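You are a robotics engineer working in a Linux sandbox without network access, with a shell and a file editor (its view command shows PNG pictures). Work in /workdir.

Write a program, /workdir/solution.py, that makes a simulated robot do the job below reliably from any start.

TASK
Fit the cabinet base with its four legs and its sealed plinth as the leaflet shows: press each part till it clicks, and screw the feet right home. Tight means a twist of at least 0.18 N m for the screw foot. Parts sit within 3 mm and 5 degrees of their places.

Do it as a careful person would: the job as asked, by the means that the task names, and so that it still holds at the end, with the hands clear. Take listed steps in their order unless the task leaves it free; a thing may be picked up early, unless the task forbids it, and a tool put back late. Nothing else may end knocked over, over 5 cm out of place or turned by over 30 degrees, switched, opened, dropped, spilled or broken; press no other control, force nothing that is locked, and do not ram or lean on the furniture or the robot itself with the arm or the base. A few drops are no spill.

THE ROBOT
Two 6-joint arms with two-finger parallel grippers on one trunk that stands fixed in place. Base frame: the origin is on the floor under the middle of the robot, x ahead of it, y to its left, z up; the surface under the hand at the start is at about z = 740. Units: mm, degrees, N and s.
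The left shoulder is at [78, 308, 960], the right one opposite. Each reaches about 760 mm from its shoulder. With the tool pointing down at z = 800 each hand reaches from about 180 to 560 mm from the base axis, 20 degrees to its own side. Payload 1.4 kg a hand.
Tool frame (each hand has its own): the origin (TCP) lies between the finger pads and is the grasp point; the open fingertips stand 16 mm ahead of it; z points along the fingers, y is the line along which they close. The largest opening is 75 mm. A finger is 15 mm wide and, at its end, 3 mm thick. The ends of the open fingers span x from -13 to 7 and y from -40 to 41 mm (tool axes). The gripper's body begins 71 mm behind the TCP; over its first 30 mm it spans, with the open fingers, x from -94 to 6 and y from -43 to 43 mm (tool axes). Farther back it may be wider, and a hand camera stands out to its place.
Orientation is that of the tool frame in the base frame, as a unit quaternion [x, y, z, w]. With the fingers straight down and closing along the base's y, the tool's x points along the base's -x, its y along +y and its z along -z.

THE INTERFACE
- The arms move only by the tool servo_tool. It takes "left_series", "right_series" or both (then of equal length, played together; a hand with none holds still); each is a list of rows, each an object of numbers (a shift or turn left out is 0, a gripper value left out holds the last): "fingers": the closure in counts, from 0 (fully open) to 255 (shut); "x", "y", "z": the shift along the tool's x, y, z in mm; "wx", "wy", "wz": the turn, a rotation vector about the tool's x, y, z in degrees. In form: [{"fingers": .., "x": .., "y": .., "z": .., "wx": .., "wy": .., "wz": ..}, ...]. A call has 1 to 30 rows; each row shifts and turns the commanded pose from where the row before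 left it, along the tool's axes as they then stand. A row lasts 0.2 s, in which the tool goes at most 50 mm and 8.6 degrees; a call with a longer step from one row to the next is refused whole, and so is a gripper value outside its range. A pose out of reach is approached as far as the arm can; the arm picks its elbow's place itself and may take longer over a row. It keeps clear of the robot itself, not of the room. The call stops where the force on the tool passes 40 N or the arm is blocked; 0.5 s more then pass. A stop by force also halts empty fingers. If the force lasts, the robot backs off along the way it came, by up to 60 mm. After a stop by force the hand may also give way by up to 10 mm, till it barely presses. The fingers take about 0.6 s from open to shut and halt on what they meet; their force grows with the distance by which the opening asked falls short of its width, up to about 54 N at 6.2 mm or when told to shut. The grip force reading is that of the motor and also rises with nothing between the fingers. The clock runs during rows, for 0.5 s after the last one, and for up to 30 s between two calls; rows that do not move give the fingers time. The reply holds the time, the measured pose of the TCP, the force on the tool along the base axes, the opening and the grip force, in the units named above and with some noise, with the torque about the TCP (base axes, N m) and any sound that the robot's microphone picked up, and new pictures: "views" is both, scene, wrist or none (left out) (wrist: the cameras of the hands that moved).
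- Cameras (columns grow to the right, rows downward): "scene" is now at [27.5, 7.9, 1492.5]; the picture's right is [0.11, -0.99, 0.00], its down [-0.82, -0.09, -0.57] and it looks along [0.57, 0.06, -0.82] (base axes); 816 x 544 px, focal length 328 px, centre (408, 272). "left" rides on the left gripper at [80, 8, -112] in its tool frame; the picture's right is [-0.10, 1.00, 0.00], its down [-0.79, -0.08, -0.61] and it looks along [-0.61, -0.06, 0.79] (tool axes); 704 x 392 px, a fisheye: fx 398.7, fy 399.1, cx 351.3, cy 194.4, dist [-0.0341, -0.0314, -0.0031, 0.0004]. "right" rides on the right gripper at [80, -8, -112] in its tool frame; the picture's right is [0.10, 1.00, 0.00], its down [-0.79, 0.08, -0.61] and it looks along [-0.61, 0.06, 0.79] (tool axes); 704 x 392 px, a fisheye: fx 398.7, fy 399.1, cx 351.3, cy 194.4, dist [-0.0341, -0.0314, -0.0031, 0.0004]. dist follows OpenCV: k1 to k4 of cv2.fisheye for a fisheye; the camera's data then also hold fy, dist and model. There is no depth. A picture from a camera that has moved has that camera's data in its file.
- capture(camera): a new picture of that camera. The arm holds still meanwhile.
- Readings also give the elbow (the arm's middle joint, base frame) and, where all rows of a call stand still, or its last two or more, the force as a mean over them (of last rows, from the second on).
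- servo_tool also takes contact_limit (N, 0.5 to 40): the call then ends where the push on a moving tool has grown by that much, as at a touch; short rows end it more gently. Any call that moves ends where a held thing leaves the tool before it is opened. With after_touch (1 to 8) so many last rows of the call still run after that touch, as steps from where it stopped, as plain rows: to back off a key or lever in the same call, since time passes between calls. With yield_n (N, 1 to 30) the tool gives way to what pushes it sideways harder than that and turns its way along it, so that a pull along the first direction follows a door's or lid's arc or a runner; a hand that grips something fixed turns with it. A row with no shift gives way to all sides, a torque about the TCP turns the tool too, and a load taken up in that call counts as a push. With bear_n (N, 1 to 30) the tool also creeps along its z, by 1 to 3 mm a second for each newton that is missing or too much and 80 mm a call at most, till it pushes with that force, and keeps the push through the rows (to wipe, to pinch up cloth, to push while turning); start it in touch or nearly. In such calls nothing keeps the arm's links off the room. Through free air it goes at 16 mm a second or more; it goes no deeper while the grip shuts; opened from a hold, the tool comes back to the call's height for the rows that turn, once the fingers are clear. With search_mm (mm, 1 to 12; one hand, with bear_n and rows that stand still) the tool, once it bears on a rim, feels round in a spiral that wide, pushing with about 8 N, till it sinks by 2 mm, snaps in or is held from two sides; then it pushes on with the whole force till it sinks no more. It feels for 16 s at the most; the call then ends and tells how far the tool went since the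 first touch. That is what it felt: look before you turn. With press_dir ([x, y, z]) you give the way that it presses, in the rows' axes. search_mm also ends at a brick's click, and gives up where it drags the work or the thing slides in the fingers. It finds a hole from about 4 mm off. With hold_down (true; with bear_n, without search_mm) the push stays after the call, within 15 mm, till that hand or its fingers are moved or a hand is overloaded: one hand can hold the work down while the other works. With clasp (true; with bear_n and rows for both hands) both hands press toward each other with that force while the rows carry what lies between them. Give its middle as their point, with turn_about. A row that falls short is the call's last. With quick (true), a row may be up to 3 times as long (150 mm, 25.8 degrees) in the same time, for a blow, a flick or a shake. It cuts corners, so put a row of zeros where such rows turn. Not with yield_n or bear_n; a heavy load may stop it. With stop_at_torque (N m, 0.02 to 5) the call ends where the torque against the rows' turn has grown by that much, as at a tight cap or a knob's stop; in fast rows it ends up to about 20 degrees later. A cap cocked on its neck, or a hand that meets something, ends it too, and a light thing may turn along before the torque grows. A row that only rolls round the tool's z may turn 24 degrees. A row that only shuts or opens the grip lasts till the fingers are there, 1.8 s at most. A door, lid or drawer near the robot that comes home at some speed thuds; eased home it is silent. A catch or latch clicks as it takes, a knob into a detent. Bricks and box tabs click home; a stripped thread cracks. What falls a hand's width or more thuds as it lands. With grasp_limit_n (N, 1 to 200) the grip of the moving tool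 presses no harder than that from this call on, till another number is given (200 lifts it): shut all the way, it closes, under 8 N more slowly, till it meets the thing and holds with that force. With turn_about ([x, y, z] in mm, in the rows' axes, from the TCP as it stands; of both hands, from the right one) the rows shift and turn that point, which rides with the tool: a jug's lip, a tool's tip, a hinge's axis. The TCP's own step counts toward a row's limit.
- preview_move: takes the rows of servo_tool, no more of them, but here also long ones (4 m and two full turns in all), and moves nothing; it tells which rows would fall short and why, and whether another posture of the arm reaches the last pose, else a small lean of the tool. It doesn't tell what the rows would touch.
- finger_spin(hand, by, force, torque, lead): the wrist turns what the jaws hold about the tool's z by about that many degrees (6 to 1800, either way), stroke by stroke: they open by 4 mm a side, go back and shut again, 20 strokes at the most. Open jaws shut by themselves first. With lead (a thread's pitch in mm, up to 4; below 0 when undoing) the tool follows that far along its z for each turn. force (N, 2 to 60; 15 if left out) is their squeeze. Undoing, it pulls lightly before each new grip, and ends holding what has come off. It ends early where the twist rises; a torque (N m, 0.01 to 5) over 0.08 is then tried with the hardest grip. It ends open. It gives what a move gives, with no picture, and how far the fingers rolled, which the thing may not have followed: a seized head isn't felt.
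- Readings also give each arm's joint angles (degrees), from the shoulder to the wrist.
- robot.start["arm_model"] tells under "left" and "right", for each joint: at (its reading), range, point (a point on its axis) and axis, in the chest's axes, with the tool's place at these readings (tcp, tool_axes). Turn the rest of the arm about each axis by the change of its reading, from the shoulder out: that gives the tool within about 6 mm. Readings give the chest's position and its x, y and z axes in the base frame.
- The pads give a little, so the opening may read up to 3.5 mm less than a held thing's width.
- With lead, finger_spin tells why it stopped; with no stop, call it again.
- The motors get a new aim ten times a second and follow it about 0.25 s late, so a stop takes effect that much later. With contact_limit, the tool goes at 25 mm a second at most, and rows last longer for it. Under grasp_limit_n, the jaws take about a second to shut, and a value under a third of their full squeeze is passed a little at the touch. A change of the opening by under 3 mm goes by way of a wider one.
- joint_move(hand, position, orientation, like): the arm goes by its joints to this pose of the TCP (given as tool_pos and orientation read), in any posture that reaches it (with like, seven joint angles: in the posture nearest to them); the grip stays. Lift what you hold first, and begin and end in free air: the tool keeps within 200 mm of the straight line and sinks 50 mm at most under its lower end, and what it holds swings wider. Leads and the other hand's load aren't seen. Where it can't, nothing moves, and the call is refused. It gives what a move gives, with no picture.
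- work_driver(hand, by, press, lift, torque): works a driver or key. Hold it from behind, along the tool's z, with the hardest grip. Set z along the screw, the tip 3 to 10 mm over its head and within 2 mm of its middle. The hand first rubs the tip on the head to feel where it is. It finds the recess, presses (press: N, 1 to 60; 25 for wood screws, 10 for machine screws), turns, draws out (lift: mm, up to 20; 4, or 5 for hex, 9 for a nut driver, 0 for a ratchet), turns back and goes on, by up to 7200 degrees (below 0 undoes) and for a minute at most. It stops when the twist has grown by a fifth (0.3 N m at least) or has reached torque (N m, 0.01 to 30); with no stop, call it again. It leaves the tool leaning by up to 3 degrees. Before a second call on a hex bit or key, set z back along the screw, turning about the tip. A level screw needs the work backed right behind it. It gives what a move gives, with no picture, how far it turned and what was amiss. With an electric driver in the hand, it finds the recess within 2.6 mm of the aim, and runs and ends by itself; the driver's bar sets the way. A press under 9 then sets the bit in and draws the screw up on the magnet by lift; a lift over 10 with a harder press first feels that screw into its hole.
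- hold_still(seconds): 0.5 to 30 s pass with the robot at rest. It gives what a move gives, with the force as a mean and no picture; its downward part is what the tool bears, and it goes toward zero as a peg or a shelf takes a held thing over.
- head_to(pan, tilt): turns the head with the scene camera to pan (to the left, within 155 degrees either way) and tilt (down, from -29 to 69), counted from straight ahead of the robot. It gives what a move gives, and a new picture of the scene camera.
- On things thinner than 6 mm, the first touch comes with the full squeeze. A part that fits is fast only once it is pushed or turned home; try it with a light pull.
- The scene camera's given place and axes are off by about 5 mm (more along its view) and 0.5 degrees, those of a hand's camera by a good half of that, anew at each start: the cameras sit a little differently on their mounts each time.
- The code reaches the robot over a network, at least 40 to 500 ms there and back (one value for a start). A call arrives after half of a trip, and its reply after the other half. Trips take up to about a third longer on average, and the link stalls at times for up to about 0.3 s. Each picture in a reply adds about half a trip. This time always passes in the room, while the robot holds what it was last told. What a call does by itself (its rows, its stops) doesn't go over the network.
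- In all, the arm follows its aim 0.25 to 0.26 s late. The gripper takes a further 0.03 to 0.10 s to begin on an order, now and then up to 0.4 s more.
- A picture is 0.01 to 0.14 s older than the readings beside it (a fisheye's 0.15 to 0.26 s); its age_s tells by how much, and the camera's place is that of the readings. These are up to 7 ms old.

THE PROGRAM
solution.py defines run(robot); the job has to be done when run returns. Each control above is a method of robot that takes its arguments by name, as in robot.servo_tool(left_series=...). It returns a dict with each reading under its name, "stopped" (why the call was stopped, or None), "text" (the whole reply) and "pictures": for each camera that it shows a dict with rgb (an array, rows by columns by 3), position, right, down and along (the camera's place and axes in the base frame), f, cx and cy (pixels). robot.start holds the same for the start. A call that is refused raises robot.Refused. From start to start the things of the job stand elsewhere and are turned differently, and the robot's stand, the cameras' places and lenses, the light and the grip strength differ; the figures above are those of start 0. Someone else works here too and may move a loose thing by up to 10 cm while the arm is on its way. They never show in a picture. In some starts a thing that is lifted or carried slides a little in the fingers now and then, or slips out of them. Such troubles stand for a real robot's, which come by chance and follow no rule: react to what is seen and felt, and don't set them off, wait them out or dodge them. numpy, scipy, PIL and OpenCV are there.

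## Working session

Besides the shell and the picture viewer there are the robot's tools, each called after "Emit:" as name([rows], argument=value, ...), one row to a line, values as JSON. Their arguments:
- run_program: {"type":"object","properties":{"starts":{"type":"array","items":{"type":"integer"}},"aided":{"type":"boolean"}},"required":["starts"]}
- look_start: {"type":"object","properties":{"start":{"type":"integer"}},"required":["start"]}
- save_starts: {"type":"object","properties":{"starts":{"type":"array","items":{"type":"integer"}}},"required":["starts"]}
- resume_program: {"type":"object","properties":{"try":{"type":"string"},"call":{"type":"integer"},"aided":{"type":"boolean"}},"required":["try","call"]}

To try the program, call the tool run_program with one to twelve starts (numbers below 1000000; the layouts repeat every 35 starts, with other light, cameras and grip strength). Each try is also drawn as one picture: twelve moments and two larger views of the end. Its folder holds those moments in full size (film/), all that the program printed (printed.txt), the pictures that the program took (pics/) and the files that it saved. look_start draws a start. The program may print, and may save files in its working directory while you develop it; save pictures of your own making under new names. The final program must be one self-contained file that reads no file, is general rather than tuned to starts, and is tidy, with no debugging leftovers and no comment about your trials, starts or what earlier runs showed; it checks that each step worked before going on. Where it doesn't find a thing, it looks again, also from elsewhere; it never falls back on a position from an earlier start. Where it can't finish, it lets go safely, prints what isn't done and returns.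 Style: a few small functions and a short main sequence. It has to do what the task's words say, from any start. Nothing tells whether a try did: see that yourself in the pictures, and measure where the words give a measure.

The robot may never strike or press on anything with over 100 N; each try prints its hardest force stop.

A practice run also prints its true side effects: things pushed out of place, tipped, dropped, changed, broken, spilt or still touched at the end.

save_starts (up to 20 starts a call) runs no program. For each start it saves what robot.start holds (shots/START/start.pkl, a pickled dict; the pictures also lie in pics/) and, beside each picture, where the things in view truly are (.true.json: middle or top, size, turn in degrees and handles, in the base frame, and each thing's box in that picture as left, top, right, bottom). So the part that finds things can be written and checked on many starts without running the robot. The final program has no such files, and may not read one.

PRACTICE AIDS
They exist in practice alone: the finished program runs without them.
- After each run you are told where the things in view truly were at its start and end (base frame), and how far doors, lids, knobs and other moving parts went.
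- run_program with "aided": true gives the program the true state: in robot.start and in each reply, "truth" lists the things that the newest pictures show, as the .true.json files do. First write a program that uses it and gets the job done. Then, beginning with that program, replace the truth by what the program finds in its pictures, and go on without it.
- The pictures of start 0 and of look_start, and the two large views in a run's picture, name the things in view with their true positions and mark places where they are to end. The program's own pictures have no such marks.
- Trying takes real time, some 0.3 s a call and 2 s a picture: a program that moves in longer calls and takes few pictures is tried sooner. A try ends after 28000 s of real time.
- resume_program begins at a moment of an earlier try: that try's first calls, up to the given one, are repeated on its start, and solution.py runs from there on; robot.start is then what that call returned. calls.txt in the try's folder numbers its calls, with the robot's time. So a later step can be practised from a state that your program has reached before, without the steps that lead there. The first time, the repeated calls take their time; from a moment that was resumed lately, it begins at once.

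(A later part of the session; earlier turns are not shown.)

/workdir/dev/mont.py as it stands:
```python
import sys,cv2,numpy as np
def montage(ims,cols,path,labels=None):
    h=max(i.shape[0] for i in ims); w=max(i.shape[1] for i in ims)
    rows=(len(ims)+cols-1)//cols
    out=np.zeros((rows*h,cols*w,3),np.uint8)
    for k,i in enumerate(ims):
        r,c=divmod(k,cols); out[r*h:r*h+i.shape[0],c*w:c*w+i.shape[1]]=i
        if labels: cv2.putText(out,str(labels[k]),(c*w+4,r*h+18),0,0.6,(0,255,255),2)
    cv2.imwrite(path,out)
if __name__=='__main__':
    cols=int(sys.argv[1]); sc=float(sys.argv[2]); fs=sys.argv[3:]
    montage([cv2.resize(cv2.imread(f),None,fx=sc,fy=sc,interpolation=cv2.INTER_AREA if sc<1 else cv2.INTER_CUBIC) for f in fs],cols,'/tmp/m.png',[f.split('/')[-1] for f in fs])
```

View /workdir/runs/027_start25/film.png

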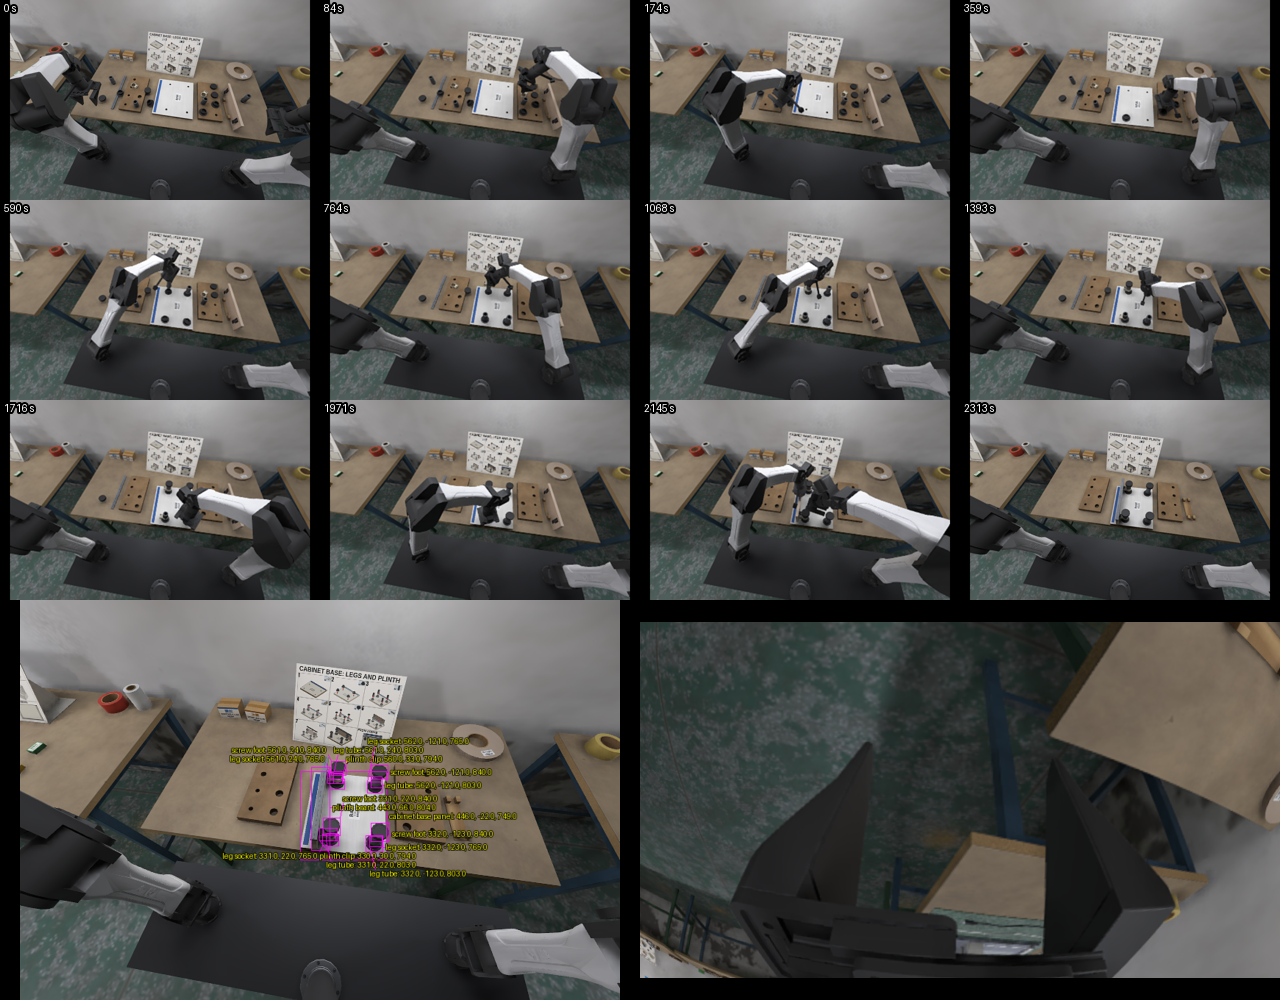

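```bash
cd /workdir; cat dev/lg.sh; W=170 dev/lg.sh 027_start23 836 965
```

```text
#!/bin/bash
# lg.sh run from to
awk -v a=${2:-0} -v b=${3:-99999} '{n=$1; gsub(/[][]/,"",n); if ($1 !~ /^\[[0-9]+\]$/) n=last; last=n; if (n+0>=a && n+0<=b) print}' /workdir/runs/$1/log.txt | sed -e 's/  */ /g; s/\[ /[/g; s/ \]/]/g; s/own \[[^]]*\]//; s/\.0,/,/g; s/\.0\]/]/g' | cut -c1-${W:-170}
[839] looked left 2 91 2 [1.4 0.6]
[840] long sealing strip 0.59 [0.9 0.6 1.3 441.7 360.1 739.3]
[841] == t 1707.7 cpu 190 home 15
[841] choose sealing strip [[33]] [32] [68] (0,)
[841] plan sealing strip left [0. 93.3] pitch 0 [-0. 0. 10.] 20
[843] pick sealing strip left [441.7 360.1 749.2] 1 0.63 [0. -0. 0.1 0. 1.5 0.3]
[847] grip 19.5 [0.5 0.1 -0.1 -0.6 -0.4 -0.1]
[851] panel 0.92 94 [0. 0. 0. 0.3 -0. 0.3]
[851] inhand 0.75 [0.7 0.7 -0.1 -0. 0.1 0.8] 19.5
[853] panel 0.84 154 [-0.1 -0.2 0.1 -1.2 0.2 -0.7]
[853] inhand 0.75 [0.1 -0. -0. -0. -0. -0.2] 19.5
[853] poised [0.8 1.6 1.7] rot [0.3 0.1 -0.1] F [0.1 -1.1 2.1] []
[854] poised [-1.5 2. 0.8] rot [-0.1 0.3 -0.2] F [0.1 -0.7 1.9] []
[856] panel 0.85 158 [-0. -0. -0. -0.3 0.1 -0.2]
[856] inhand 0.74 [0.1 0.2 -0. -0. -0. -0.1] 19.5
[856] poised [0.8 -0.5 1.1] rot [0.3 0.3 -0.1] F [0.5 -1. 2.1] []
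[857] poised [-0.2 1.8 -0.9] rot [0. 0.3 -0.3] F [1.2 -1.4 1.9] []
[858] poised [-0.5 -1.7 1.] rot [-0.1 -0.3 0.3] F [0.3 -0.4 1.1] []
[859] dip 0 [-0.7 -1.6 10.1] rot [0.2 -0.3 0.2] F [0.9 -1.8 6.5] 
[860] bear 0 [0. -1.5 4.3] rot [0.5 -0.4 0.1] F [-0.4 0.8 11.1] 
[863] poised [0.3 -1.3 -2.8] rot [0.1 -0.2 0.] F [0. 0.6 0.9] []
[864] poised [0.3 -1.3 -0.8] rot [-0. -0.5 -0.2] F [0.6 0.9 1.1] []
[866] panel 0.84 153 [0. -0. 0. -0. 0.1 0.2]
[866] inhand 0.75 [0.1 2.8 -0.1 -0. 0. 0.5] 19.5
[866] poised [0.2 0.3 -1.4] rot [0.3 2.9 0.] F [0.2 -0.3 0.5] []
[867] dip 1 [0.8 -0.6 6.2] rot [0.5 2.6 0.] F [2.1 -1.6 4.2] 
[868] bear 1 [0.6 -0.5 4.6] rot [0.4 2.7 0.1] F [-0.8 0.4 9.4] 
[871] panel 0.95 77 [0.1 0.2 -0. 0.6 -0.3 -0.1]
[871] inhand 0.74 [-0. -0.2 0. 0. 0. -0.1] 19.5
[871] poised [-1. -0.3 0.7] rot [-0.2 0.1 0.] F [1.1 -1.2 1.5] []
[872] poised [-0.4 1.3 0.3] rot [0.2 0.2 -0.3] F [2.5 -2.6 2.6] []
[873] poised [-0.8 1.3 -0.1] rot [-0.1 0.2 0.3] F [0.8 0.5 0.8] []
[875] panel 0.81 164 [-0. -0.2 0. -0.4 0.3 0.1]
[875] inhand 0.71 [-0. 0.5 -0. -0. -0. 0.1] 19.5
[875] poised [1.2 0.2 0.7] rot [-0.1 0.1 -0.1] F [1.4 -1.5 2.3] []
[877] panel 0.82 167 [-0. 0. -0. -0.4 -0.2 -0.]
[877] inhand 0.71 [0. 0. -0. 0. 0. -0.] 19.5
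[877] poised [0. 0.1 0.8] rot [-0. 0.1 0.] F [1. 0.4 2.2] []
[878] dip 2 [0.2 1.3 7.] rot [0.1 0.4 -0.1] F [-0.1 0.3 2.4] 
[879] bear 2 [-0.1 1.1 4.4] rot [-0.1 0.4 -0.1] F [1.3 -1.2 10.2] 
[881] poised [0.2 -1.6 -0.3] rot [0. -0.3 0.1] F [0.6 0.4 -0.2] []
[883] panel 0.96 78 [0.1 0.2 0.1 1.1 0.1 0.]
[883] inhand 0.74 [0. 2.1 -0.1 -0. -0.1 -0.1] 19.5
[883] poised [1. -1.1 -2.5] rot [0.2 1.9 -0.1] F [0.5 0.5 0.5] []
[884] poised [-1.2 0.1 0.9] rot [0. 0.4 -0.3] F [1.1 0.4 1.] []
[885] poised [-0.4 1.5 0.3] rot [-0.2 0.2 -0.] F [-0.6 2.3 1.] []
[887] panel 0.96 76 [0. 0. -0. -0.3 0. -0.]
[887] inhand 0.74 [-0. 0.3 -0. -0. -0. -0.] 19.5
[887] poised [0.5 0.2 0.5] rot [0.1 0.4 -0.1] F [0.8 -0.4 1.4] []
[888] dip 3 [-0.1 1.1 7.] rot [0.7 0.6 0.1] F [0.9 -0.4 2.1] 
[889] bear 3 [-0.2 1.4 4.2] rot [0.7 0.7 -0.] F [0.6 0.2 9.2] 
[892] panel 0.77 183 [-0.1 -0.2 -0. -0.8 -0.1 0.2]
[892] inhand 0.75 [0.1 2.4 -0.2 -0. -0. 0.] 19.5
[892] poised [-0.4 1.2 -0.8] rot [0.2 2.1 -0.1] F [0.6 -0.2 0.3] []
[894] panel 0.77 195 [0.1 0. -0. 0.2 0. -0.4]
[894] inhand 0.73 [0.1 0.1 -0. -0. -0. -0.1] 19.5
[894] poised [-0.8 0.1 1.6] rot [0. 0.1 0.2] F [-0.2 1.4 0.6] []
[896] panel 0.74 192 [0. 0. 0. -0.4 0.2 0.2]
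[896] inhand 0.73 [-0. -0. 0. 0. 0. -0.] 19.5
[896] poised [0.8 0.5 0.2] rot [-0.1 0.3 -0.1] F [0.4 -0.3 1.1] []
[898] panel 0.78 196 [-0. -0.1 0. 0.5 -0.2 0.]
[898] inhand 0.73 [0. 0.3 -0. -0. -0. -0.] 19.5
[898] poised [0.4 -0.7 1.4] rot [0.2 0.1 -0.2] F [0. -0.4 1.7] []
[900] panel 0.76 197 [0. 0. -0. -0.2 0.2 -0.2]
[900] inhand 0.73 [0. 0.1 -0. -0. -0. -0.1] 19.5
[900] poised [-0. 0.1 1.6] rot [-0. 0.1 0.] F [0.3 -0.7 1.6] []
[901] dip 4 [0. -1.7 7.4] rot [0.1 0.3 -0.1] F [1.2 -0.1 2.5] 
[902] bear 4 [-0.1 -1.4 3.7] rot [0.2 0.4 -0.1] F [1. -1.3 11.4] 
[903] push 4 [2.2 0.1 3.8] rot [0.4 0.3 0.1] F [0.8 -1.8 6.7] 
[904] push 8 [1.8 0.2 2.8] rot [0.4 0.3 0.1] F [0.2 -1.6 11.1] 
[905] push 12 [1.6 0.2 2.8] rot [0.4 0.2 0.1] F [0.8 -2.4 14.5] 
[906] push 16 [1.4 0.1 2.] rot [0.5 0.2 0.] F [-0.7 -0.6 17.4] 
[907] push 20 [1. 0.3 1.2] rot [0.4 0.3 0.] F [-0.9 0.1 20.5] 
[908] push 24 [0.4 0.9 -0.] rot [0.2 0.3 0.] F [-1.1 -0.4 24.3] 
[909] push 28 [-0.6 2.1 -2.5] rot [-0.1 0.8 0.] F [-0.6 -0.5 27.6] 
[913] panel 0.71 135 [-0.1 0.1 0. 1.5 -0.5 0.4]
[913] inspect sealing strip 0.68 219 [-0.4 -0.2 0.2 0. -0.2 6.4] ([], [([423, -43], 89.0)])
[913] Setback: a sealing strip is not quite home
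[913] 5 ['run', 'work', 'fit_next', 'put_in', 'finish']
[919] == t 1841.5 cpu 196 home 15
[923] panel 0.76 143 [0. 0.1 0. -0.5 0. -0.4]
[923] inspect sealing strip 0.57 256 [0.1 -0.6 0. -0. -0.2 5.] ([], [([423, -43], 89.0)])
[926] grip 19.5 [0.2 0.4 -0.3 0.1 0. 2.]
[927] push 4 [0.4 -0.1 4.5] rot [-0. -0.2 0.1] F [0. -0.6 4.4] 
[928] push 8 [0.3 0. 4.1] rot [0. -0.3 0.1] F [1.1 0.6 10.7] 
[929] push 12 [0.4 -0.2 3.6] rot [0.1 -0.3 0.1] F [0.6 0.5 14.1] 
[930] push 16 [0.3 0.1 3.5] rot [0.1 -0.3 0.1] F [-0.8 -0.8 17.4] 
[931] push 20 [0.4 -0.1 3.2] rot [0.1 -0.3 0.] F [0.2 -0.1 21.6] 
[932] push 24 [0.5 -0.1 2.8] rot [0.1 -0.3 0.] F [-0.7 0.1 25.5] 
[933] push 28 [-0.1 -0.3 1.9] rot [0.3 -0.2 0.] F [-1. -1.5 27.9] 
[937] panel 0.84 149 [0.2 -0. -0.1 0.2 0.1 -0.4]
[937] inspect sealing strip 0.75 271 [-0.6 -0.4 0.1 -0. -0.1 7.8] ([], [([423, -43], 89.0)])
[937] Setback: a sealing strip is not quite home
[937] 5 ['run', 'work', 'fit_next', 'put_right', 'finish']
[943] == t 1878.8 cpu 197 home 15
[947] panel 0.75 233 [-0. 0.1 0.1 -0.4 -0.3 0.6]
[947] inspect sealing strip 0.67 296 [-0.6 -0.2 0.1 -0. -0. 9.8] ([], [([423, -43], 89.0)])
[950] grip 19.5 [0.6 0.2 -0.2 0.4 -1. -1.3]
[951] push 4 [0.8 -0.5 9.7] rot [-0.6 0. 0.1] F [-2.5 -2.2 2.6] 
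[952] push 8 [0.7 -0.2 9.2] rot [-0.5 -0. 0.1] F [-1.2 -1.1 6.7] 
[953] push 12 [0.5 0.2 9.] rot [-0.5 0. 0.2] F [-1.2 -1.6 11.5] 
[954] push 16 [0.7 0. 8.5] rot [-0.4 0.1 0.] F [-0.8 -1. 15.2] 
[955] push 20 [1. 0.5 8.1] rot [-0.5 0.1 0.2] F [-0.1 -0.3 19.8] 
[956] push 24 [1.1 0.3 7.9] rot [-0.5 0. 0.1] F [-0.5 -0.2 23.3] 
[957] push 28 [0.4 -0.1 7.2] rot [-0.3 0.2 0.] F [-1.6 -0.4 27.5] 
[961] panel 0.77 149 [0. -0.1 -0.1 -0.7 0.3 -0.5]
[961] inspect sealing strip 0.67 288 [-0.6 -0.6 -0.1 -0. -0.5 7.4] ([], [([424, -43], 89.0)])
[961] Setback: a sealing strip is not quite home
[961] 5 ['run', 'work', 'fit_next', 'put_right', 'finish']
```

```bash
cd /workdir; cat src/b_shapes.py src/h_grasp.py
```

```text
# ---------------------------------------------------------------- solid models
# An edge sample is a row of point, tangent, outward direction and polarity
# (+1: brighter outside, -1: darker outside, 0: either).

def line_edge(a, b, outward, step, polarity=0):
    a, b = np.array(a, float), np.array(b, float)
    n = max(1, round(norm(b - a) / step))
    points = a + np.outer((np.arange(n) + 0.5) / n, b - a)
    return np.c_[points, np.tile(np.r_[unit(b - a), unit(np.array(outward)), polarity], (n, 1))]


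def circle_edge(centre, radius, outward, upward, step, polarity=0):
    angles = np.linspace(0, 2 * np.pi, max(12, round(2 * np.pi * radius / step)), endpoint=False)
    radial = np.c_[np.cos(angles), np.sin(angles), 0 * angles]
    return np.c_[centre + radius * radial, np.cross(Z, radial),
                 unit(outward * radial + upward * Z), 0 * angles + polarity]


def polygon_edge(corners, step, polarity):
    corners = np.array(corners, float)
    return np.vstack([line_edge(a, b, (a + b) / 2 - corners.mean(0), step, polarity)
                      for a, b in zip(corners, np.roll(corners, 1, 0))])


def box_edges(box, step):
    limits = np.reshape(box, (3, 2))
    middle, half = limits.mean(1), np.diff(limits)[:, 0] / 2
    edges = []
    for out in map(np.array, product((-1, 0, 1), repeat=3)):
        if abs(out).sum() == 2:
            at, along = middle + half * out, half * (out == 0)
            edges.append(line_edge(at - along, at + along, out, step))
    return np.vstack(edges)


class Shape:
    """A solid of rings (r0, r1, z0, z1, bevel of the top rim) about z and boxes (x0, x1, y0, y1, z0, z1)."""

    def __init__(self, name, rings=(), boxes=(), outline=1, step=3.0, rounding=0.0, marks=None, weight=0.3):
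        self.name, self.rings, self.boxes = name, rings, boxes
        self.outline, self.step, self.marks, self.weight = outline, step, marks, weight
        pieces = [(box_edges(box, step), rounding) for box in boxes]
        for r0, r1, *ends, bevel in rings:
            pieces += [(circle_edge(z * Z, r, out, up, step), rounding + bevel * (out + up == 2))
                       for r, out in ((r0, -1), (r1, 1)) if r for z, up in zip(ends, (-1, 1))]
        rims = self.true_edges(np.vstack([np.c_[edge, [radius] * len(edge)] for edge, radius in pieces]))
        self.rims, self.points, self.rounding = rims[:, :10], rims[:, :3], rims[:, 10:]
        self.bottom, self.top = self.points[:, 2].min(), self.points[:, 2].max()
        self.radius = norm(self.points, axis=1).max()

    def true_edges(self, edges):
        """Drops the seams between pieces, and makes creases sharp and point into the open."""
        out, side = edges[:, 6:9], np.cross(edges[:, 3:6], edges[:, 6:9])
        ways = np.array([out, side, -side])
        free = self.distance(edges[:, :3] + 0.3 * ways) > 0
        edges[:, 6:9] = (ways * free[..., None]).sum(0)
        edges[:, 10] *= free.all(0)
        return edges[free.sum(0) % 2 == 1]

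    def distance(self, points):
        """Roughly how far the points lie outside the solid (below zero: inside)."""
        x, y, z = np.moveaxis(points, -1, 0)
        r, most = np.hypot(x, y), np.maximum.reduce
        parts = [most([(r0 or -99) - r, r - r1, z0 - z, z - z1]) for r0, r1, z0, z1, _ in self.rings]
        parts += [most([x0 - x, x - x1, y0 - y, y - y1, z0 - z, z - z1])
                  for x0, x1, y0, y1, z0, z1 in self.boxes]
        return np.minimum.reduce(parts)

    def blocks(self, starts, directions, reach=75.0, step=2.0):
        lengths = np.arange(1, reach, step, dtype=np.float32)[:, None, None]
        return self.distance(np.float32(starts) + lengths * np.float32(directions)).min(0) < 0

    def edges(self, eye):
        """The edge samples that can be seen from a point."""
        if self.marks is not None:
            return self.marks
        edges = [np.c_[self.rims, self.rounding]]
        for (_, r, z0, z1, bevel), side in product(self.rings, (-1, 1)):
            if norm(eye[:2]) > r + 1:
                angle = np.arctan2(eye[1], eye[0]) + side * np.arccos(r / norm(eye[:2]))
                out = np.array([np.cos(angle), np.sin(angle), 0])
                flank = line_edge(r * out + z0 * Z, r * out + (z1 - bevel) * Z, out, self.step)
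                edges.append(np.c_[flank, np.zeros(len(flank))])
        edges = np.vstack(edges)
        edges = edges[~self.blocks(edges[:, :3] + 0.4 * edges[:, 6:9], unit(eye - edges[:, :3]))]
        out, radius, sight = edges[:, 6:9], edges[:, 10:], unit(eye - edges[:, :3])
        normal = unit(np.cross(edges[:, 3:6], sight))
        share = (normal * out).sum(1, keepdims=True)
        normal, contour = normal * np.sign(share), abs(share[:, 0]) > 0.7
        edges[:, 9] = self.outline * (contour & ~self.blocks(edges[:, :3] + normal, -sight))
        edges[:, :3] += radius * (np.where(contour[:, None], normal, out) - 1.41 * out)
        apart_from_contours = (sight @ sight[contour].T).max(1, initial=0) < np.cos(0.011)
        return edges[contour | apart_from_contours & (radius[:, 0] < 1.1), :10]


def knurled(shape, lobes, depth):
    """Makes a shape's widest rims wavy."""
    radii = norm(shape.points[:, :2], axis=1)
    for edge in (shape.rims[k] for k in np.flatnonzero(radii > radii.max() - 0.1)):
        radial, phase = unit(edge[:3] * [1, 1, 0]), lobes * np.arctan2(edge[1], edge[0])
        edge[:3] += depth * np.cos(phase) * radial
        edge[3:6] -= depth * lobes / radii.max() * np.sin(phase) * radial
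    return shape


def rectangle(x, y0, y1):
    return [(-x, y0, 0), (x, y0, 0), (x, y1, 0), (-x, y1, 0)]


# The panel's frame lies on its top face, with y towards the blue (plinth) edge.
HOLES = [np.array([x, y, 0.0]) for y in (45, -100) for x in (-115, 115)]
PANEL = Shape("base panel", boxes=[(-160, 160, -140, 140, -18, 0)], marks=np.vstack(
    [polygon_edge(rectangle(160, -140, 140), 7, -1), polygon_edge(rectangle(150, 115, 133), 7, 1)]
    + [circle_edge(hole, 7.4, 1, 0, 3, 1) for hole in HOLES]))
SOCKET = Shape("leg socket", [(0, 7, -17.5, -6.5, 0), (0, 27.75, -6.5, -4.1, 0), (14.1, 19.4, -4.2, 16.5, 1.7)], step=2)
TUBE = Shape("leg tube", [(0, 13.75, -38.6, -21.2, 0), (0, 18.85, -21.3, -17.1, 0), (10.05, 15.87, -17.2, 38.3, 1.3)],
             outline=0, step=2)
FOOT = knurled(Shape("screw foot", [(0, 9, -19, 4.7, 0), (0, 25.5, 4.7, 19, 0)], step=2, rounding=1), 16, 0.5)
CLIP = Shape("plinth clip", [(16.2, 19.75, -8, 8, 0)],
             [(-14.1, 14.1, 17, 29.4, -8, 8), (-14.1, 14.1, 33.9, 37.2, -8, 8),
              (-14.1, -10.85, 14, 36, -8, 8), (10.85, 14.1, 14, 36, -8, 8)], outline=0, step=2.5, rounding=0.35)
BOARD = Shape("plinth board", outline=0, weight=3, boxes=[(-160, 160, -8, 8, -46, 46)] + [
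    (x - half, x + half, *rest) for x in (-115, 115) for half, *rest in
    [(13, -9.5, -8, 2, 34), (10, -15, -9, 2, 9), (10, -18, -15, -15, 9)]])
STRIP = Shape("sealing strip", outline=0, boxes=[(-162, 162, -10, 10, -8, 2.2), (-160, 160, -0.6, 0.6, 2, 7.4)])
TRAY = Shape("tray", boxes=[(-160, 160, -80, 80, -25, 0)], outline=0, step=10)
LEAFLET = Shape("leaflet", boxes=[(-215, 215, -3, 40, 0, 320)], step=40)
STAND = Shape("robot's stand", boxes=[(-200, 170, -405, 405, 780, 865)], step=40)
BODY = Shape("robot's body", step=40, boxes=[(-70, 70, -70, 70, 865, 1500)] + [
    (-20, 130, y - 70, y + 70, 865, 1040) for y in (-300, 300)])


@dataclass(eq=False)
class Thing:
    shape: Shape
    T: np.ndarray
    seat: np.ndarray = None   # once it has been put in: the pose in the panel's frame at which it is home
    home: bool = False
    turned: int = 0           # how far a foot has been screwed in

    @property
    def at(self):
        return self.T[:3, 3]


# ---------------------------------------------------------------- picking things up

@dataclass(eq=False)
class Grip:
    T: np.ndarray   # the tool's pose in the thing's frame
    width: float
    cost: float

    @property
    def opening(self):
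        return min(OPEN, self.width + 20)


def grips_at(point, width, pitches, yaws=(0,), cost=0):
    return [Grip(shift(point) @ downward(yaw, pitch) @ shift(-PINCH), width, cost + abs(pitch) / 2)
            for yaw, pitch in product(yaws, pitches)]


def grips_along(shape, height, width, yaws):
    """Grips across a long thing; the hand may lean further where it is nearer to an end."""
    body = hand_balls(width)[-13:]
    grips = [grip for x in range(-80, 81, 40)
             for grip in grips_at((x, 0, height), width, range(-30, 71, 10), yaws, abs(x) / 2)]
    return [grip for grip in grips if (shape.distance(carry(grip.T, body[:, :3])) > body[:, 3]).all()]


STEEP = range(-30, 61, 15)
GRIPS = {SOCKET: grips_at(9.5 * Z, 38, range(-40, 71, 10)) + grips_at(-5.5 * Z, 56, range(60, 301, 10)),
         TUBE: grips_at(24 * Z, 32, range(-135, 136, 15)),
         FOOT: grips_at(13 * Z, 51, range(-180, 180, 10)),
         CLIP: grips_at(2.5 * Z, 39.5, STEEP, (70, 90, 110, 250, 270, 290))
         + grips_at((0, 8.7, 2.5), 57, STEEP, (0, 180)),
         BOARD: grips_along(BOARD, 28, 16, (0, 180)),
         STRIP: grips_along(STRIP, 1, 20, (0,))}
SYMMETRIES = {SOCKET: SPINS, TUBE: SPINS, FOOT: SPINS, CLIP: [np.eye(4), turn(Y * 180)],
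              BOARD: [np.eye(4)], STRIP: [np.eye(4), turn(Z * 180)]}


def above(T, height):
    """A tool pose raised in the plane between its fingers."""
    return shift(height * unit(Z - T[:3, 1] * T[2, 1])) @ T


def awkwardness(bench, arm, T, opening, ignore, rise):
    """A cost for working at a tool pose, coming from some way above it (infinite: impossible)."""
    if T[2, 2] > -0.3 or abs(T[2, 1]) > 0.6 or arm.joints_for(T, 4) is None:
        return np.inf
    postures = [arm.joints_for(above(T, up), 4) for up in (0, rise / 2, rise)]
    if any(q is None for q in postures):
        return np.inf
    balls = np.array([arm.balls(q, opening) for q in postures])
    tips = norm(balls[0, :, :3] - T[:3, 3], axis=1) < 55
    gap = min(bench.clearance(balls[:, tips], ignore).min() + 5, bench.clearance(balls[:, ~tips], ignore).min())
    if gap < 4:
        return np.inf
    room = np.min([np.array(postures) - arm.limits[0], arm.limits[1] - postures])
    stretch = max(0, -30 - min(q[2] for q in postures))
    sight = np.linspace(carry(T, arm.mount[:3, 3]), carry(T, 28 * X) - 30 * Z, 14)[:10]
    blind = bench.clearance(np.c_[sight, [4] * 10], ignore) < 0
    return 100 / min(gap, 15) + 100 / room + stretch + abs(postures[0][4:]).sum() / 15 + 40 * blind


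def ways_to_hold(bench, thing, T, rise=50, holds=None):
    """For each (arm, grip) that can take or leave a thing at a pose: the least cost, and that one
    of the thing's equivalent poses which has it."""
    ways = {}
    for arm, grip in holds or product(bench.arms, GRIPS[thing.shape]):
        for same in (T @ symmetry for symmetry in SYMMETRIES[thing.shape]):
            cost = awkwardness(bench, arm, same @ grip.T, grip.opening, [thing], rise) + grip.cost / 2
            if cost < ways.get((arm, grip), [np.inf])[0]:
                ways[arm, grip] = cost, same
    return ways


SLIPS = np.array([shift(PINCH + (x, 0, z)) @ turn(Y * angle) @ shift(-PINCH)
                  for x, z, _ in disc(12, 1.5) for angle in (-12, -6, 0, 6, 12)])


def check_grip(arm, views):
    """Sees how the held thing sits in the fingers; the first view is the arm's own."""
    shape, views = arm.held.shape, [copy(view) for view in views]
    spread = 1, 5, 1 + 3 * (shape is CLIP and arm.width < 45), 5, 0.5 * len(views) ** 2, 5
    for view in views:
        view.T = inv(views[0].tool) @ view.T
    found = fit(views, shape, arm.grip, spread, (4, 3, 2))
    for angle in (-7.5, 0, 7.5) if shape in (FOOT, CLIP) else (0,):
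        for _, guess in likeliest(views, shape, arm.grip @ turn(Z * angle), SLIPS, 2, 3):
            slipped = fit(views, shape, guess, spread, (7, 5, 3, 2, 2), prior=arm.grip)
            found = slipped if slipped.support > found.support + 0.01 * (1 + apart(slipped.T, found.T)) else found
    [show(f'h{k}', v, [(shape, found.T)]) for k, v in enumerate(views)]; print('  inhand', round(found.support, 2), untwist(inv(arm.grip) @ found.T), arm.width)  #DBG
    if found.support < (0.38 if len(views) == 1 else 0.25):
        raise Setback(f"the {shape.name} has moved in the fingers")
    arm.grip = found.T


def approach(bench, arm, T):
    """Takes the open hand to above a pose, with the other arm out of the way."""
    park(bench, bench.other(arm))
    travel(bench, arm, arm.reach(above(T, 50)), OPEN)


def look_again(bench, arm, thing):
    """Sees from close by exactly where a loose thing is."""
    view, shape, screens = arm.look(), thing.shape, bench.around(thing)
    poses = [slide(view, shape, thing.T @ turn(Z * angle), 30, 1.5, screens)[1] for angle in (-7.5, 0, 7.5) if shape.rings]
    spread = (3, 3, 3, 6, 6, 1.5) if shape in LEGS else (0.3, 0.3, 3 if shape.rings else 0.5, 4, 4, 1)
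    found = best_fit(fit([view], shape, T, spread, screens=screens, prior=thing.T) for T in [thing.T, *poses])
    show('p', view, [(shape, found.T)]); print('pick', shape.name, arm.side, thing.at, round(tilt(thing.T)), round(found.support, 2), untwist(inv(thing.T) @ found.T))  #DBG
    if found.support < 0.33:
        raise bench.lose(thing)
    thing.T = aligned(found.T[:3, 3], found.T[:3, 2], thing.T[:3, 1]) if shape in LEGS else found.T


def take_hold(bench, arm, thing, grip):
    arm.move(thing.T @ grip.T, 8, grip.opening)
    arm.settle(thing.T @ grip.T)
    if apart(arm.tool, thing.T @ grip.T) > 5:
        raise bench.lose(thing)
    arm.set_fingers(0)
    arm.send([], rest=2)
    print('  grip', arm.width, untwist(inv(thing.T @ grip.T) @ arm.tool))  #DBG
    if abs(arm.width + 1 - grip.width) > 4:
        raise bench.lose(thing)
    miss = carry(inv(arm.tool) @ thing.T, grip.T[:3, 3])
    arm.held, arm.grip, arm.span = thing, shift(miss * [1, 0, 1]) @ inv(grip.T), arm.width
    if thing.shape in LEGS:   # the fingers square a round thing up
        arm.grip = aligned(arm.grip[:3, 3] * [1, 0, 1], arm.grip[:3, 2] * [1, 0, 1], arm.grip[:3, 1])


def pick_up(bench, arm, thing, grip):
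    approach(bench, arm, thing.T @ grip.T)
    look_again(bench, arm, thing)
    take_hold(bench, arm, thing, grip)
    arm.move(above(arm.tool, 45), 8)
    if thing.shape.rings:
        check_grip(arm, [arm.look()])


def withdraw(arm, rise=50):
    """Lifts the hand, or draws it back where it cannot reach any higher."""
    paths = (arm.line(arm.tool, above(arm.tool @ shift(-back * Z), rise - back)) for back in (0, rise / 2, rise))
    arm.follow(next(filter(None, paths), []))


def let_go(arm):
    """Eases off, opens the fingers and lifts them clear."""
    arm.relax()
    if arm.held:
        arm.held.T, arm.held = arm.tool @ arm.grip, None
    arm.set_fingers(arm.width + 20)
    withdraw(arm)


# ---------------------------------------------------------------- changing the grip

RESTS = {SOCKET: (27, 113), TUBE: (0, 93), FOOT: (52,)}   # the tilts at which parts lie still


def resting_places(bench, thing):
    """Some random poses in which a thing would rest on a free part of the bench."""
    shape, bare = thing.shape, KDTree(bench.bare[:, :2])
    supports = [None] * 8 + bench.all(PANEL) + bench.all(TRAY) * (not shape.rings)
    for support in CHANCE.choice(supports, 3000):
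        spot = carry(support.T, CHANCE.uniform(-1, 1, 3) * [60, 30, 0]) if support else CHANCE.choice(bench.bare)
        T = standing(shape, turn(Z * CHANCE.uniform(0, 360)) @ turn(Y * CHANCE.choice(RESTS.get(shape, [0]))), spot)
        points = carry(T, shape.points[::10])
        if support or bare.query((points[:, None] + disc(25, 25))[..., :2])[0].max() < 12:
            if all(other.shape.distance(carry(inv(other.T), points)).min() > 25
                   for other in bench.things if other not in (thing, support)):
                yield T


def set_down(bench, arm, T):
    """Leaves the held thing at rest in a pose."""
    travel(bench, arm, arm.reach(above(T @ inv(arm.grip), 40)))
    arm.hop(shift(4 * Z) @ T @ inv(arm.grip))
    arm.move(shift(-5 * Z) @ arm.tool, 1.5, load=0)
    thing = arm.held
    let_go(arm)
    thing.T, thing.seat = T, None


def cheapest(first, second):
    """The least cost of a hold that two sets of ways have in common, and that hold."""
    return min(((first[hold][0] + second[hold][0], hold) for hold in first if hold in second),
               key=lambda way: way[0], default=(np.inf, None))


def put_aside(bench, arm):
    """Sets the held thing down wherever there is room."""
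    hold = arm, Grip(inv(arm.grip), arm.width, 0)
    for k, T in enumerate(resting_places(bench, arm.held)):
        ways = ways_to_hold(bench, arm.held, T, 50, [hold])
        if ways and ways[hold][0] + tilt(T) < 30 + k / 5:
            return set_down(bench, arm, ways[hold][1])
    raise Setback(f"there is no room to put the {arm.held.shape.name} down")


def drag_nearer(bench, thing):
    """Lays the shut fingers on top of a thing that is too far away to grip, and draws it nearer."""
    arm = min(bench.arms, key=lambda arm: norm(arm.base - thing.at))
    outward = unit((thing.at - arm.base) * [1, 1, 0])
    points = carry(thing.T, thing.shape.points)
    top = points[points[:, 2] > points[:, 2].max() - 3].mean(0)
    for short, pitch, roll in product((0, 8, 16), range(40, 73, 4), (-90, 90, -70, 70)):
        start = shift(top - short * outward) @ downward(heading(outward), pitch) @ turn(Z * roll) @ shift(-14 * Z)
        end = shift(-70 * outward) @ start
        path = arm.line(start, end, 4, 2)
        if path and arm.joints_for(start, 2) is not None and bench.clearance([arm.balls(q, 0) for q in path], [thing]).min() > 4:
            print('drag', short, pitch, roll)  #DBG
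            park(bench, bench.other(arm))
            travel(bench, arm, arm.reach(shift(30 * Z) @ start), 0)
            arm.move(start, 4, load=0)
            arm.follow(path, load=arm.lead_for(path[0], 14 * Z, -2 * Z))
            arm.move(shift(50 * Z) @ end)
            return


def fetch(bench, thing):
    """Takes a thing that no proper grip suits with a skewed or shallow one, and puts it somewhere handier."""
    skews = np.array([0, 10, 15 * (thing.shape in LEGS), 14, 0, 16])
    for scale in np.linspace(0.5, 1.3, 10):
        grips = [Grip(grip.T @ twist(scale * CHANCE.uniform(-skews, skews)), grip.width, 0)
                 for grip in CHANCE.choice(GRIPS[thing.shape], 1500)]
        grips = [grip for grip in grips
                 if thing.shape.distance(carry(grip.T, 12 * Z + np.outer((-1, 1), Y) * (grip.width / 2 - 0.7))).max() < 0]
        ways = ways_to_hold(bench, thing, thing.T, 50, product(bench.arms, grips))
        if ways:
            (arm, grip), (_, thing.T) = min(ways.items(), key=lambda way: way[1][0])
            print('fetch', scale, len(ways), arm.side, untwist(grip.T), 180 - tilt(thing.T @ grip.T))  #DBG
            pick_up(bench, arm, thing, grip)
            return put_aside(bench, arm)
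    drag_nearer(bench, thing)
    raise bench.lose(thing)


def regrip(bench, thing, now, wanted):
    """Puts a thing down so that it comes nearer to being held in one of the wanted ways."""
    onward, hold = dict(wanted), None
    for k, T in zip(range(150 if now else 0), resting_places(bench, thing)):
        ways = ways_to_hold(bench, thing, T)
        rest = 100 + tilt(T) / 2 + cheapest(ways, onward)[0]
        for hold, (cost, same) in ways.items():
            if cost + rest < onward.get(hold, [np.inf])[0]:
                onward[hold] = cost + rest, same
        cost, hold = cheapest(now, onward)
        if cost < 200 + 6 * k:
            break
    if hold is None:
        return fetch(bench, thing)
    print('regrip', k, round(cost), hold[0].side, round(180 - tilt(hold[1].T)), hold[1].width, onward[hold][1][:3, 3], round(tilt(onward[hold][1])))  #DBG
    thing.T = now[hold][1]
    pick_up(bench, hold[0], thing, hold[1])
    set_down(bench, hold[0], onward[hold][1])
```

```bash
cd /workdir; for a in "25 997" "28 919" "27 856" "19 1057" "1 906"; do set -- $a; echo "== $1"; W=130 dev/lg.sh 027_start$1 $2 9999 | grep -v "panel\|poised\|inhand\|choose\|real"; done; ls runs/027_start23/d09[0-4]*; cat dev/mr.py
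```

```text
== 25
[997] == t 2252.3 cpu 171 home 15
[997] plan sealing strip left [0. 93.3] pitch 10 [-1.6 0. 9.9] 20
[999] pick sealing strip left [519.9 414.9 747.6] 0 0.74 [0.3 -0. -0.1 1.3 0.1 0.2]
[1002] grip 19.5 [0.1 0.7 0. 1.9 -0.7 -0.7]
[1005] watch [24.5 14.3 -0.2 53.5 24.2 -84.] 24072515.177824542 [1. 8.5 5.2]
[1013] dip 0 [-0.4 -1.8 3.9] rot [-1.2 0.1 0.4] F [0.7 0.3 0.4] 
[1014] >> ['heard: snap'] None
[1014] bear 0 [-1.3 -1.7 -0.8] rot [-1. 0.4 0.5] F [0.7 0.9 7.8] 
[1022] The legs and the plinth are fitted.
== 28
[919] == t 1783.3 cpu 211 home 15
[919] plan sealing strip left [0. 93.3] pitch 20 [-83.1 0. 9.5] 20
[921] pick sealing strip left [421.5 406.9 748.] 0 0.67 [0.1 0.1 -0. 2.1 -2.5 0.3]
[924] grip 19.6 [-0.5 0.1 -0.4 -1.8 1.1 -0.5]
[937] dip 0 [-0.8 -0.6 4.5] rot [0.5 0.9 -0.2] F [2.6 -0.5 0.8] 
[938] >> ['heard: snap'] None
[938] bear 0 [-4.6 1.1 -4.8] rot [1.2 2.2 -0.4] F [-0.5 1.9 3.8] 
[945] The legs and the plinth are fitted.
== 27
[856] plan sealing strip right [0. 93.3] pitch 30 [-84.5 0. 8.8] 20
[860] pick sealing strip right [426.3 232.3 773.] 0 0.66 [-0. 0.1 -0.4 0.8 -2.2 -0.]
[863] grip 19.4 [-0.2 -0.3 0.3 -1.9 0.7 1.]
[866] watch [-31.6 15.4 -3.4 45.8 -9.5 -29.5] 26088907.172852315 [5.7 -7.7 2.8]
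[879] dip 0 [-0.2 -0.2 4.1] rot [0.9 -0. -0.1] F [0.1 0.2 0.9] 
[880] >> ['heard: snap'] None
[880] bear 0 [-4.8 -2.8 -5.5] rot [2. 1.1 -0.1] F [-0.6 1.9 9.4] 
[887] The legs and the plinth are fitted.
== 19
[1057] == t 2144.6 cpu 232 home 15
[1057] plan sealing strip left [0. 93.3] pitch 10 [1.6 0. 9.9] 20
[1059] pick sealing strip left [394.9 414.5 747.7] 0 0.58 [-0.1 -0. 0.2 0. 2.3 0.7]
[1065] grip 19.6 [-0.1 -0.8 0.1 -3.8 1.6 -0.8]
[1068] watch [52.5 3.6 9.3 45.6 -18.5 73.3] 22874635.452966295 [-1. -8.5 5.2]
[1078] dip 0 [-1.3 0.4 2.3] rot [-0.7 -0.4 0.1] F [1. 0.4 0.9] 
[1079] >> ['heard: snap'] None
[1079] bear 0 [-2.7 1.5 -2.7] rot [-0.1 -0.8 0.1] F [0. 1.5 8.6] 
[1086] The legs and the plinth are fitted.
== 1
[906] == t 2100.4 cpu 185 home 15
[906] plan sealing strip left [0. 93.3] pitch 20 [-3.1 0. 9.5] 20
[908] pick sealing strip left [439.3 398.4 747.8] 1 0.67 [0.2 -0.1 -0.1 1.1 -2.4 1.7]
[911] grip 19.6 [0.5 -0.3 0.3 -1.3 -2.2 -0.7]
[915] watch [7.9 0.5 12.1 63.1 31.7 -26.] 9833595.857994433 [8.6 4.4 2.4]
[924] dip 0 [1.3 -2.5 8.2] rot [0.2 -0.3 -0.1] F [2. -0.6 4.2] 
[925] bear 0 [1.1 -1.9 6.9] rot [0.2 -0.3 -0.1] F [1.8 -2.4 10.6] 
[935] dip 1 [0.4 -4. 4.7] rot [0.3 -1.2 0.1] F [1.3 -0.5 1.6] 
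[936] >> ['heard: snap'] None
[936] bear 1 [1.6 -3.5 -1.7] rot [0.7 -0.7 -0.1] F [0.7 -0.8 7.2] 
[944] The legs and the plinth are fitted.
runs/027_start23/d0900_h0.jpg
runs/027_start23/d0900_t.jpg
runs/027_start23/d0913_f0.jpg
runs/027_start23/d0913_t.jpg
runs/027_start23/d0923_f0.jpg
runs/027_start23/d0923_t.jpg
runs/027_start23/d0937_f0.jpg
runs/027_start23/d0937_t.jpg
runs/027_start23/d0947_f0.jpg
runs/027_start23/d0947_t.jpg
import sys,cv2
from mont import montage
cols=int(sys.argv[1]); sc=float(sys.argv[2]); fs=sys.argv[3:]
def ld(f):
    i=cv2.imread(f)
    if 'left' in f or 'right' in f: i=i[::-1,::-1]
    return cv2.resize(i,None,fx=sc,fy=sc,interpolation=cv2.INTER_AREA if sc<1 else cv2.INTER_CUBIC)
montage([ld(f) for f in fs],cols,'/tmp/m.png',[f.split('/')[-1] for f in fs])
```

```bash
cd /workdir/runs; python3 ../dev/mr.py 3 1 027_start23/d0856_h0.jpg 027_start23/d0856_t.jpg 027_start23/d0913_f0.jpg 027_start23/d0913_t.jpg 027_start23/d0947_f0.jpg 027_start23/d0947_t.jpg; ls 027_start23/pics | tail -32 | grep png | tr '\n' ' '; ls 027_start23/film
```

```text
928_left.png 935_left.png 939_left.png 944_left.png 946_left.png 948_left.png 950_left.png 952_left.png 965_left.png 970_scene.png 974_left.png 975_right.png 989_right.png 994_scene.png 998_left.png 999_right.png 00_0s.png
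01_80s.png
02_235s.png
03_427s.png
04_678s.png
05_825s.png
06_1146s.png
07_1437s.png
08_1670s.png
09_1782s.png
10_1953s.png
11_2071s.png
```

View /tmp/m.png

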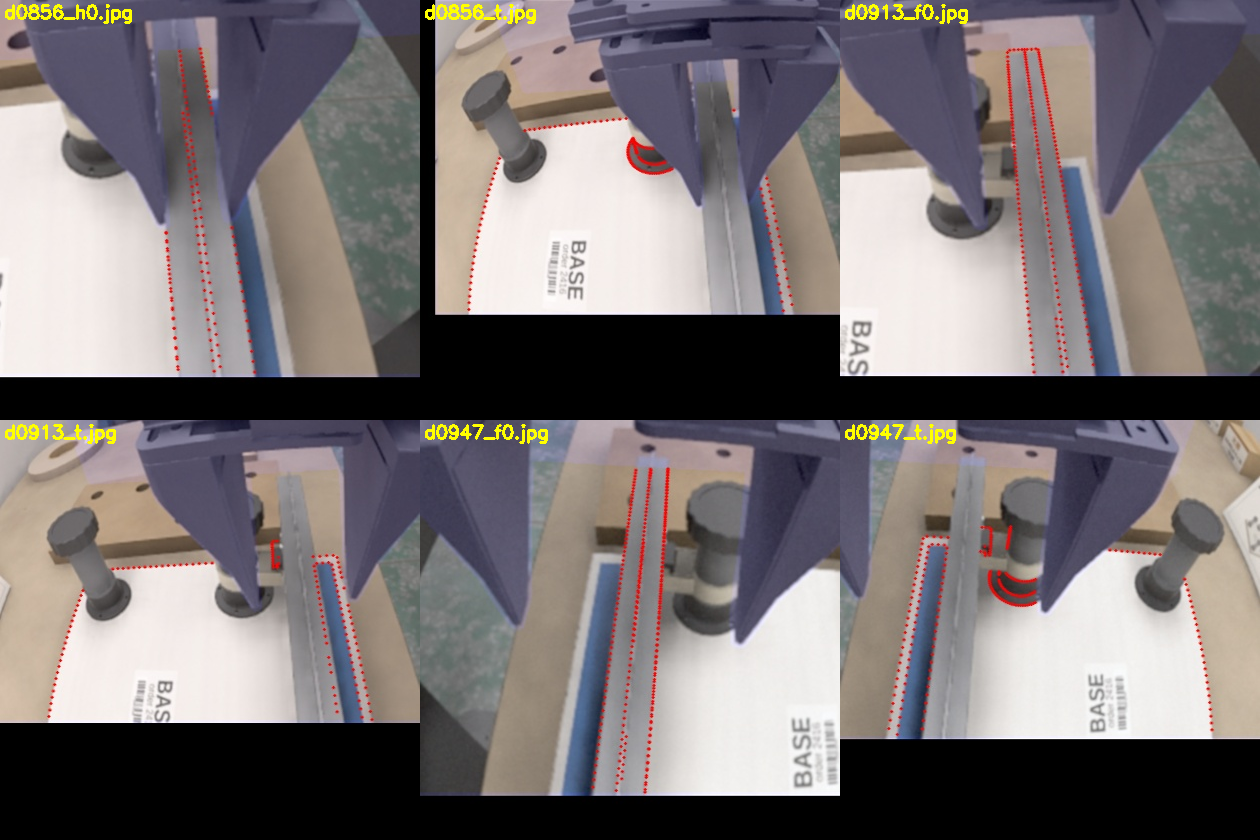

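```bash
cd /workdir; for a in "25 927 996" "28 845 896" "21 734 777" "31 752 833" "23 804 840" "27 773 855" "30 790 845" "34 764 800" "19 996 1056" "1 834 905" "3 812 930"; do set -- $a; echo "== $1"; W=150 dev/lg.sh 027_start$1 $2 $3 | grep "plan\|pick\|watch\|bear\|inspect\|Setb\|regrip\|fetch" | sed 's/plinth board//; s/rot.*//; s/\[0. 93.3\]//'; done
```

```text
== 25
[927] plan  left  pitch 20 [-3.1 0. 36.5] 16
[932] pick  left [441.1 -2.9 803.8] 0 0.69 [-0. 0.1 0.3 0.5 1.4 0.1]
[938] watch [44.6 2.9 22.6 32.3 -2.2 -39.8] 20217332.91487186 [-2.1 7.5 6.3]
[955] bear 0 [0.8 -0.8 13.3] 
[969] bear 1 [-2.9 -0.2 1.4] 
[981] inspect  0.65 610 [0.4 -0.2 0.3 -2.4 -0.8 0.9] ([([443, 66, 804], 1, 0)], [([446, -22], 1.0)])
== 28
[845] plan  right  pitch 10 [1.6 -0. 36.9] 16
[847] pick  right [461.5 -412.4 790.5] 0 0.71 [0.1 -0. -0. -1.6 -0.9 -0.1]
[856] watch [-30. 16.2 4.2 39.3 -24.1 81.1] 19454381.27476416 [1.1 -8.5 5.1]
[869] bear 0 [-1. -0.8 0.8] 
[881] inspect  0.65 521 [0.7 -0.3 0.1 0.7 0.3 -1.6] ([([458, -91, 804], 179, 0)], [([461, -3], 179.0)])
== 21
[734] plan  right  pitch 0 [-0. 0. 37.] 16
[736] pick  right [412.1 -545.9 786.1] 1 0.77 [0.2 -0. -0.2 -0.4 1.3 0.3]
[744] watch [-52.3 17.4 3.3 43.7 21.2 3.4] 19395301.27357827 [-4.3 7.3 5.3]
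[755] bear 0 [-0.6 -2.6 0.2] 
[763] inspect  0.7 436 [0.2 0.1 -0.3 0.5 -0.6 -1.8] ([([486, -69, 804], -91, 1)], [([398, -66], -91.0)])
== 31
[752] plan  right  pitch 0 [80. 0. 37.] 16
[754] pick  right [398. -271.4 811.] 0 0.68 [0.1 -0. -0.4 2.8 -4. 0.3]
[758] Setback: out of the right arm's reach
[780] plan  left  pitch 30 [-4.5 0. 35.8] 16
[783] pick  left [388.3 -4.8 799.1] 0 0.73 [0.1 -0. 0.3 0.8 1.2 1.8]
[790] watch [23.8 8.6 13. 38.3 14.5 18.7] 23697154.79716351 [6. 7.5 2.6]
[802] bear 0 [-1. 0.7 9.4] 
[814] inspect  0.67 473 [0.5 -0. -0.2 -2.1 -1.2 -2.3] ([([507, -7, 804], -89, 2)], [([420, -11], -89.0)])
== 23
[804] plan  left  pitch 20 [3.1 -0. 36.5] 16
[808] pick  left [412.6 -38.1 803.8] 0 0.7 [0.2 -0.1 -0.2 -0.2 0.1 -0.4]
[823] bear 0 [-0.7 1.1 2.] 
[830] inspect  0.73 185 [0.2 -0.6 0.2 -0. -0.4 -0.2] ([([336, -37, 804], 89, 0)], [([423, -43], 89.0)])
== 27
[773] plan  right  pitch 30 [4.5 -0. 35.8] 16
[775] pick  right [478.9 -502.6 792.7] 1 0.78 [0.6 -0.2 -0.1 0.4 -0.1 0.4]
[781] watch [-46.9 23. -4.6 43.6 18.7 11.7] 20731352.94560675 [6.3 -7.4 2.5]
[794] bear 0 [-1.4 -4. -2.1] 
[800] bear 1 [-0.7 -4.8 -0.8] 
[806] bear 2 [-1.1 -4. 1.4] 
[813] bear 3 [-1.6 -5.2 0.] 
[819] bear 4 [-1.7 -2.6 -0.2] 
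[827] inspect  0.71 414 [-0.5 0.1 -0. 1.2 -0.7 -2.4] ([([529, -58, 804], -93, 2)], [([442, -53], -93.0)])
[844] regrip 24 286 left 0 20 [426.3 232.3 773.] 0
[846] pick sealing strip left [412. 351.2 747.6] 0 0.65 [0.3 -0.1 0.1 0. -3.4 1.4]
== 30
[790] plan  right  pitch 30 [4.5 -0. 35.8] 16
[792] pick  right [439.6 -665.2 791.7] 0 0.67 [0. -0.1 -0.3 0.4 -1.3 -0.3]
[799] watch [-53.4 45.7 -40. 47.6 5.4 36.] 7375627.97261408 [9.2 -3.9 0.8]
[810] bear 0 [-1.5 -2. 1.2] 
[818] inspect  0.79 487 [-0.5 0.2 0.1 -0.1 -1.3 -1.5] ([([514, -266, 804], -89, 1)], [([427, -266], -89.0)])
[834] regrip 6 184 left 0 20 [408.1 41.5 773.] 0
[836] pick sealing strip left [425.9 251.7 747.7] 0 0.7 [0.2 -0.1 -0.1 -0. -0.3 0.8]
== 34
[764] plan  right  pitch 10 [1.6 -0. 36.9] 16
[766] pick  right [358.6 -554.4 791.] 0 0.8 [0.1 -0. -0.1 -2.8 -0.2 0.2]
[779] bear 0 [-1.7 -0.1 0.9] 
[786] inspect  0.8 247 [0.3 -0.7 0.1 0.1 -0.5 0.3] ([([472, -106, 804], -91, 1)], [([385, -101], -91.0)])
== 19
[996] plan  right  pitch 30 [4.5 -0. 35.8] 16
[998] pick  right [449.9 -464. 790.] 0 0.75 [0. 0. -0.2 -0.4 -1.2 1.3]
[1005] watch [-46.3 7.3 18. 37.6 18.9 14.6] 21073997.788182475 [6.2 -7.5 2.5]
[1020] bear 0 [-0.6 -4.3 1.7] 
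[1029] bear 1 [-0.8 -3.9 0.7] 
[1041] inspect  0.75 487 [0.2 0.1 0.1 1.7 -0.2 -1.5] ([([476, 7, 804], -93, 1)], [([389, 13], -93.0)])
== 1
[834] plan  right  pitch 0 [0. -0. 37.] 16
[836] pick  right [361. -459.7 790.5] 0 0.72 [-0.1 0.1 -0.2 -0.2 0.7 0.6]
[851] bear 0 [-3.3 -1.6 -0.1] 
[858] inspect  0.74 208 [-0. -1.2 0.1 -0.1 -1. 0.1] ([([416, -56, 804], -90, 0)], [([328, -54], -90.0)])
[858] Setback: a  is not quite home
[868] inspect  0.78 228 [-0.1 -1. 0.1 -0.2 -1. 1.5] ([([416, -56, 804], -90, 0)], [([328, -54], -90.0)])
[884] bear 0 [-3.1 -0.9 1.1] 
[891] inspect  0.55 164 [-0.3 0.3 0.1 0.1 -0.7 0.6] ([([415, -57, 804], -91, 0)], [([328, -54], -90.0)])
== 3
[812] plan  right  pitch 0 [0. -0. 37.] 16
[814] pick  right [381.3 -459.4 788.7] 0 0.72 [-0.3 -0. -0.3 1.5 1.2 0.3]
[829] bear 0 [-4.8 -3.3 0.8] 
[839] bear 1 [-4.5 -2.5 1.2] 
[851] bear 2 [-6.2 -3.5 -0.4] 
[862] bear 3 [-3. -2.6 -0.5] 
[869] inspect  0.45 126 [0.2 -0.2 -0.4 0. -0.7 14.8] ([([415, -77, 804], -88, 0)], [([328, -53], -88.0)])
[869] Setback: a  is not quite home
[879] inspect  0.55 243 [-0.4 -0.6 -0.2 0. -2.1 8.7] ([([415, -77, 804], -88, 0)], [([328, -53], -88.0)])
[893] bear 0 [-2.4 0.8 6.] 
[900] inspect  0.56 225 [-0.2 -0.6 0. 0.1 -1.8 3.7] ([([415, -72, 804], -88, 0)], [([328, -53], -88.0)])
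[900] Setback: a  is not quite home
[910] inspect  0.77 213 [-0.2 -0.4 -0.1 -0.3 -1.9 4.7] ([([415, -72, 804], -88, 0)], [([328, -53], -88.0)])
[915] Setback: the right arm was stopped in row 8 (right hand): the held thing left the tool; the commanded pose is now the measured one
[928] Setback: the panel is not where it was
```

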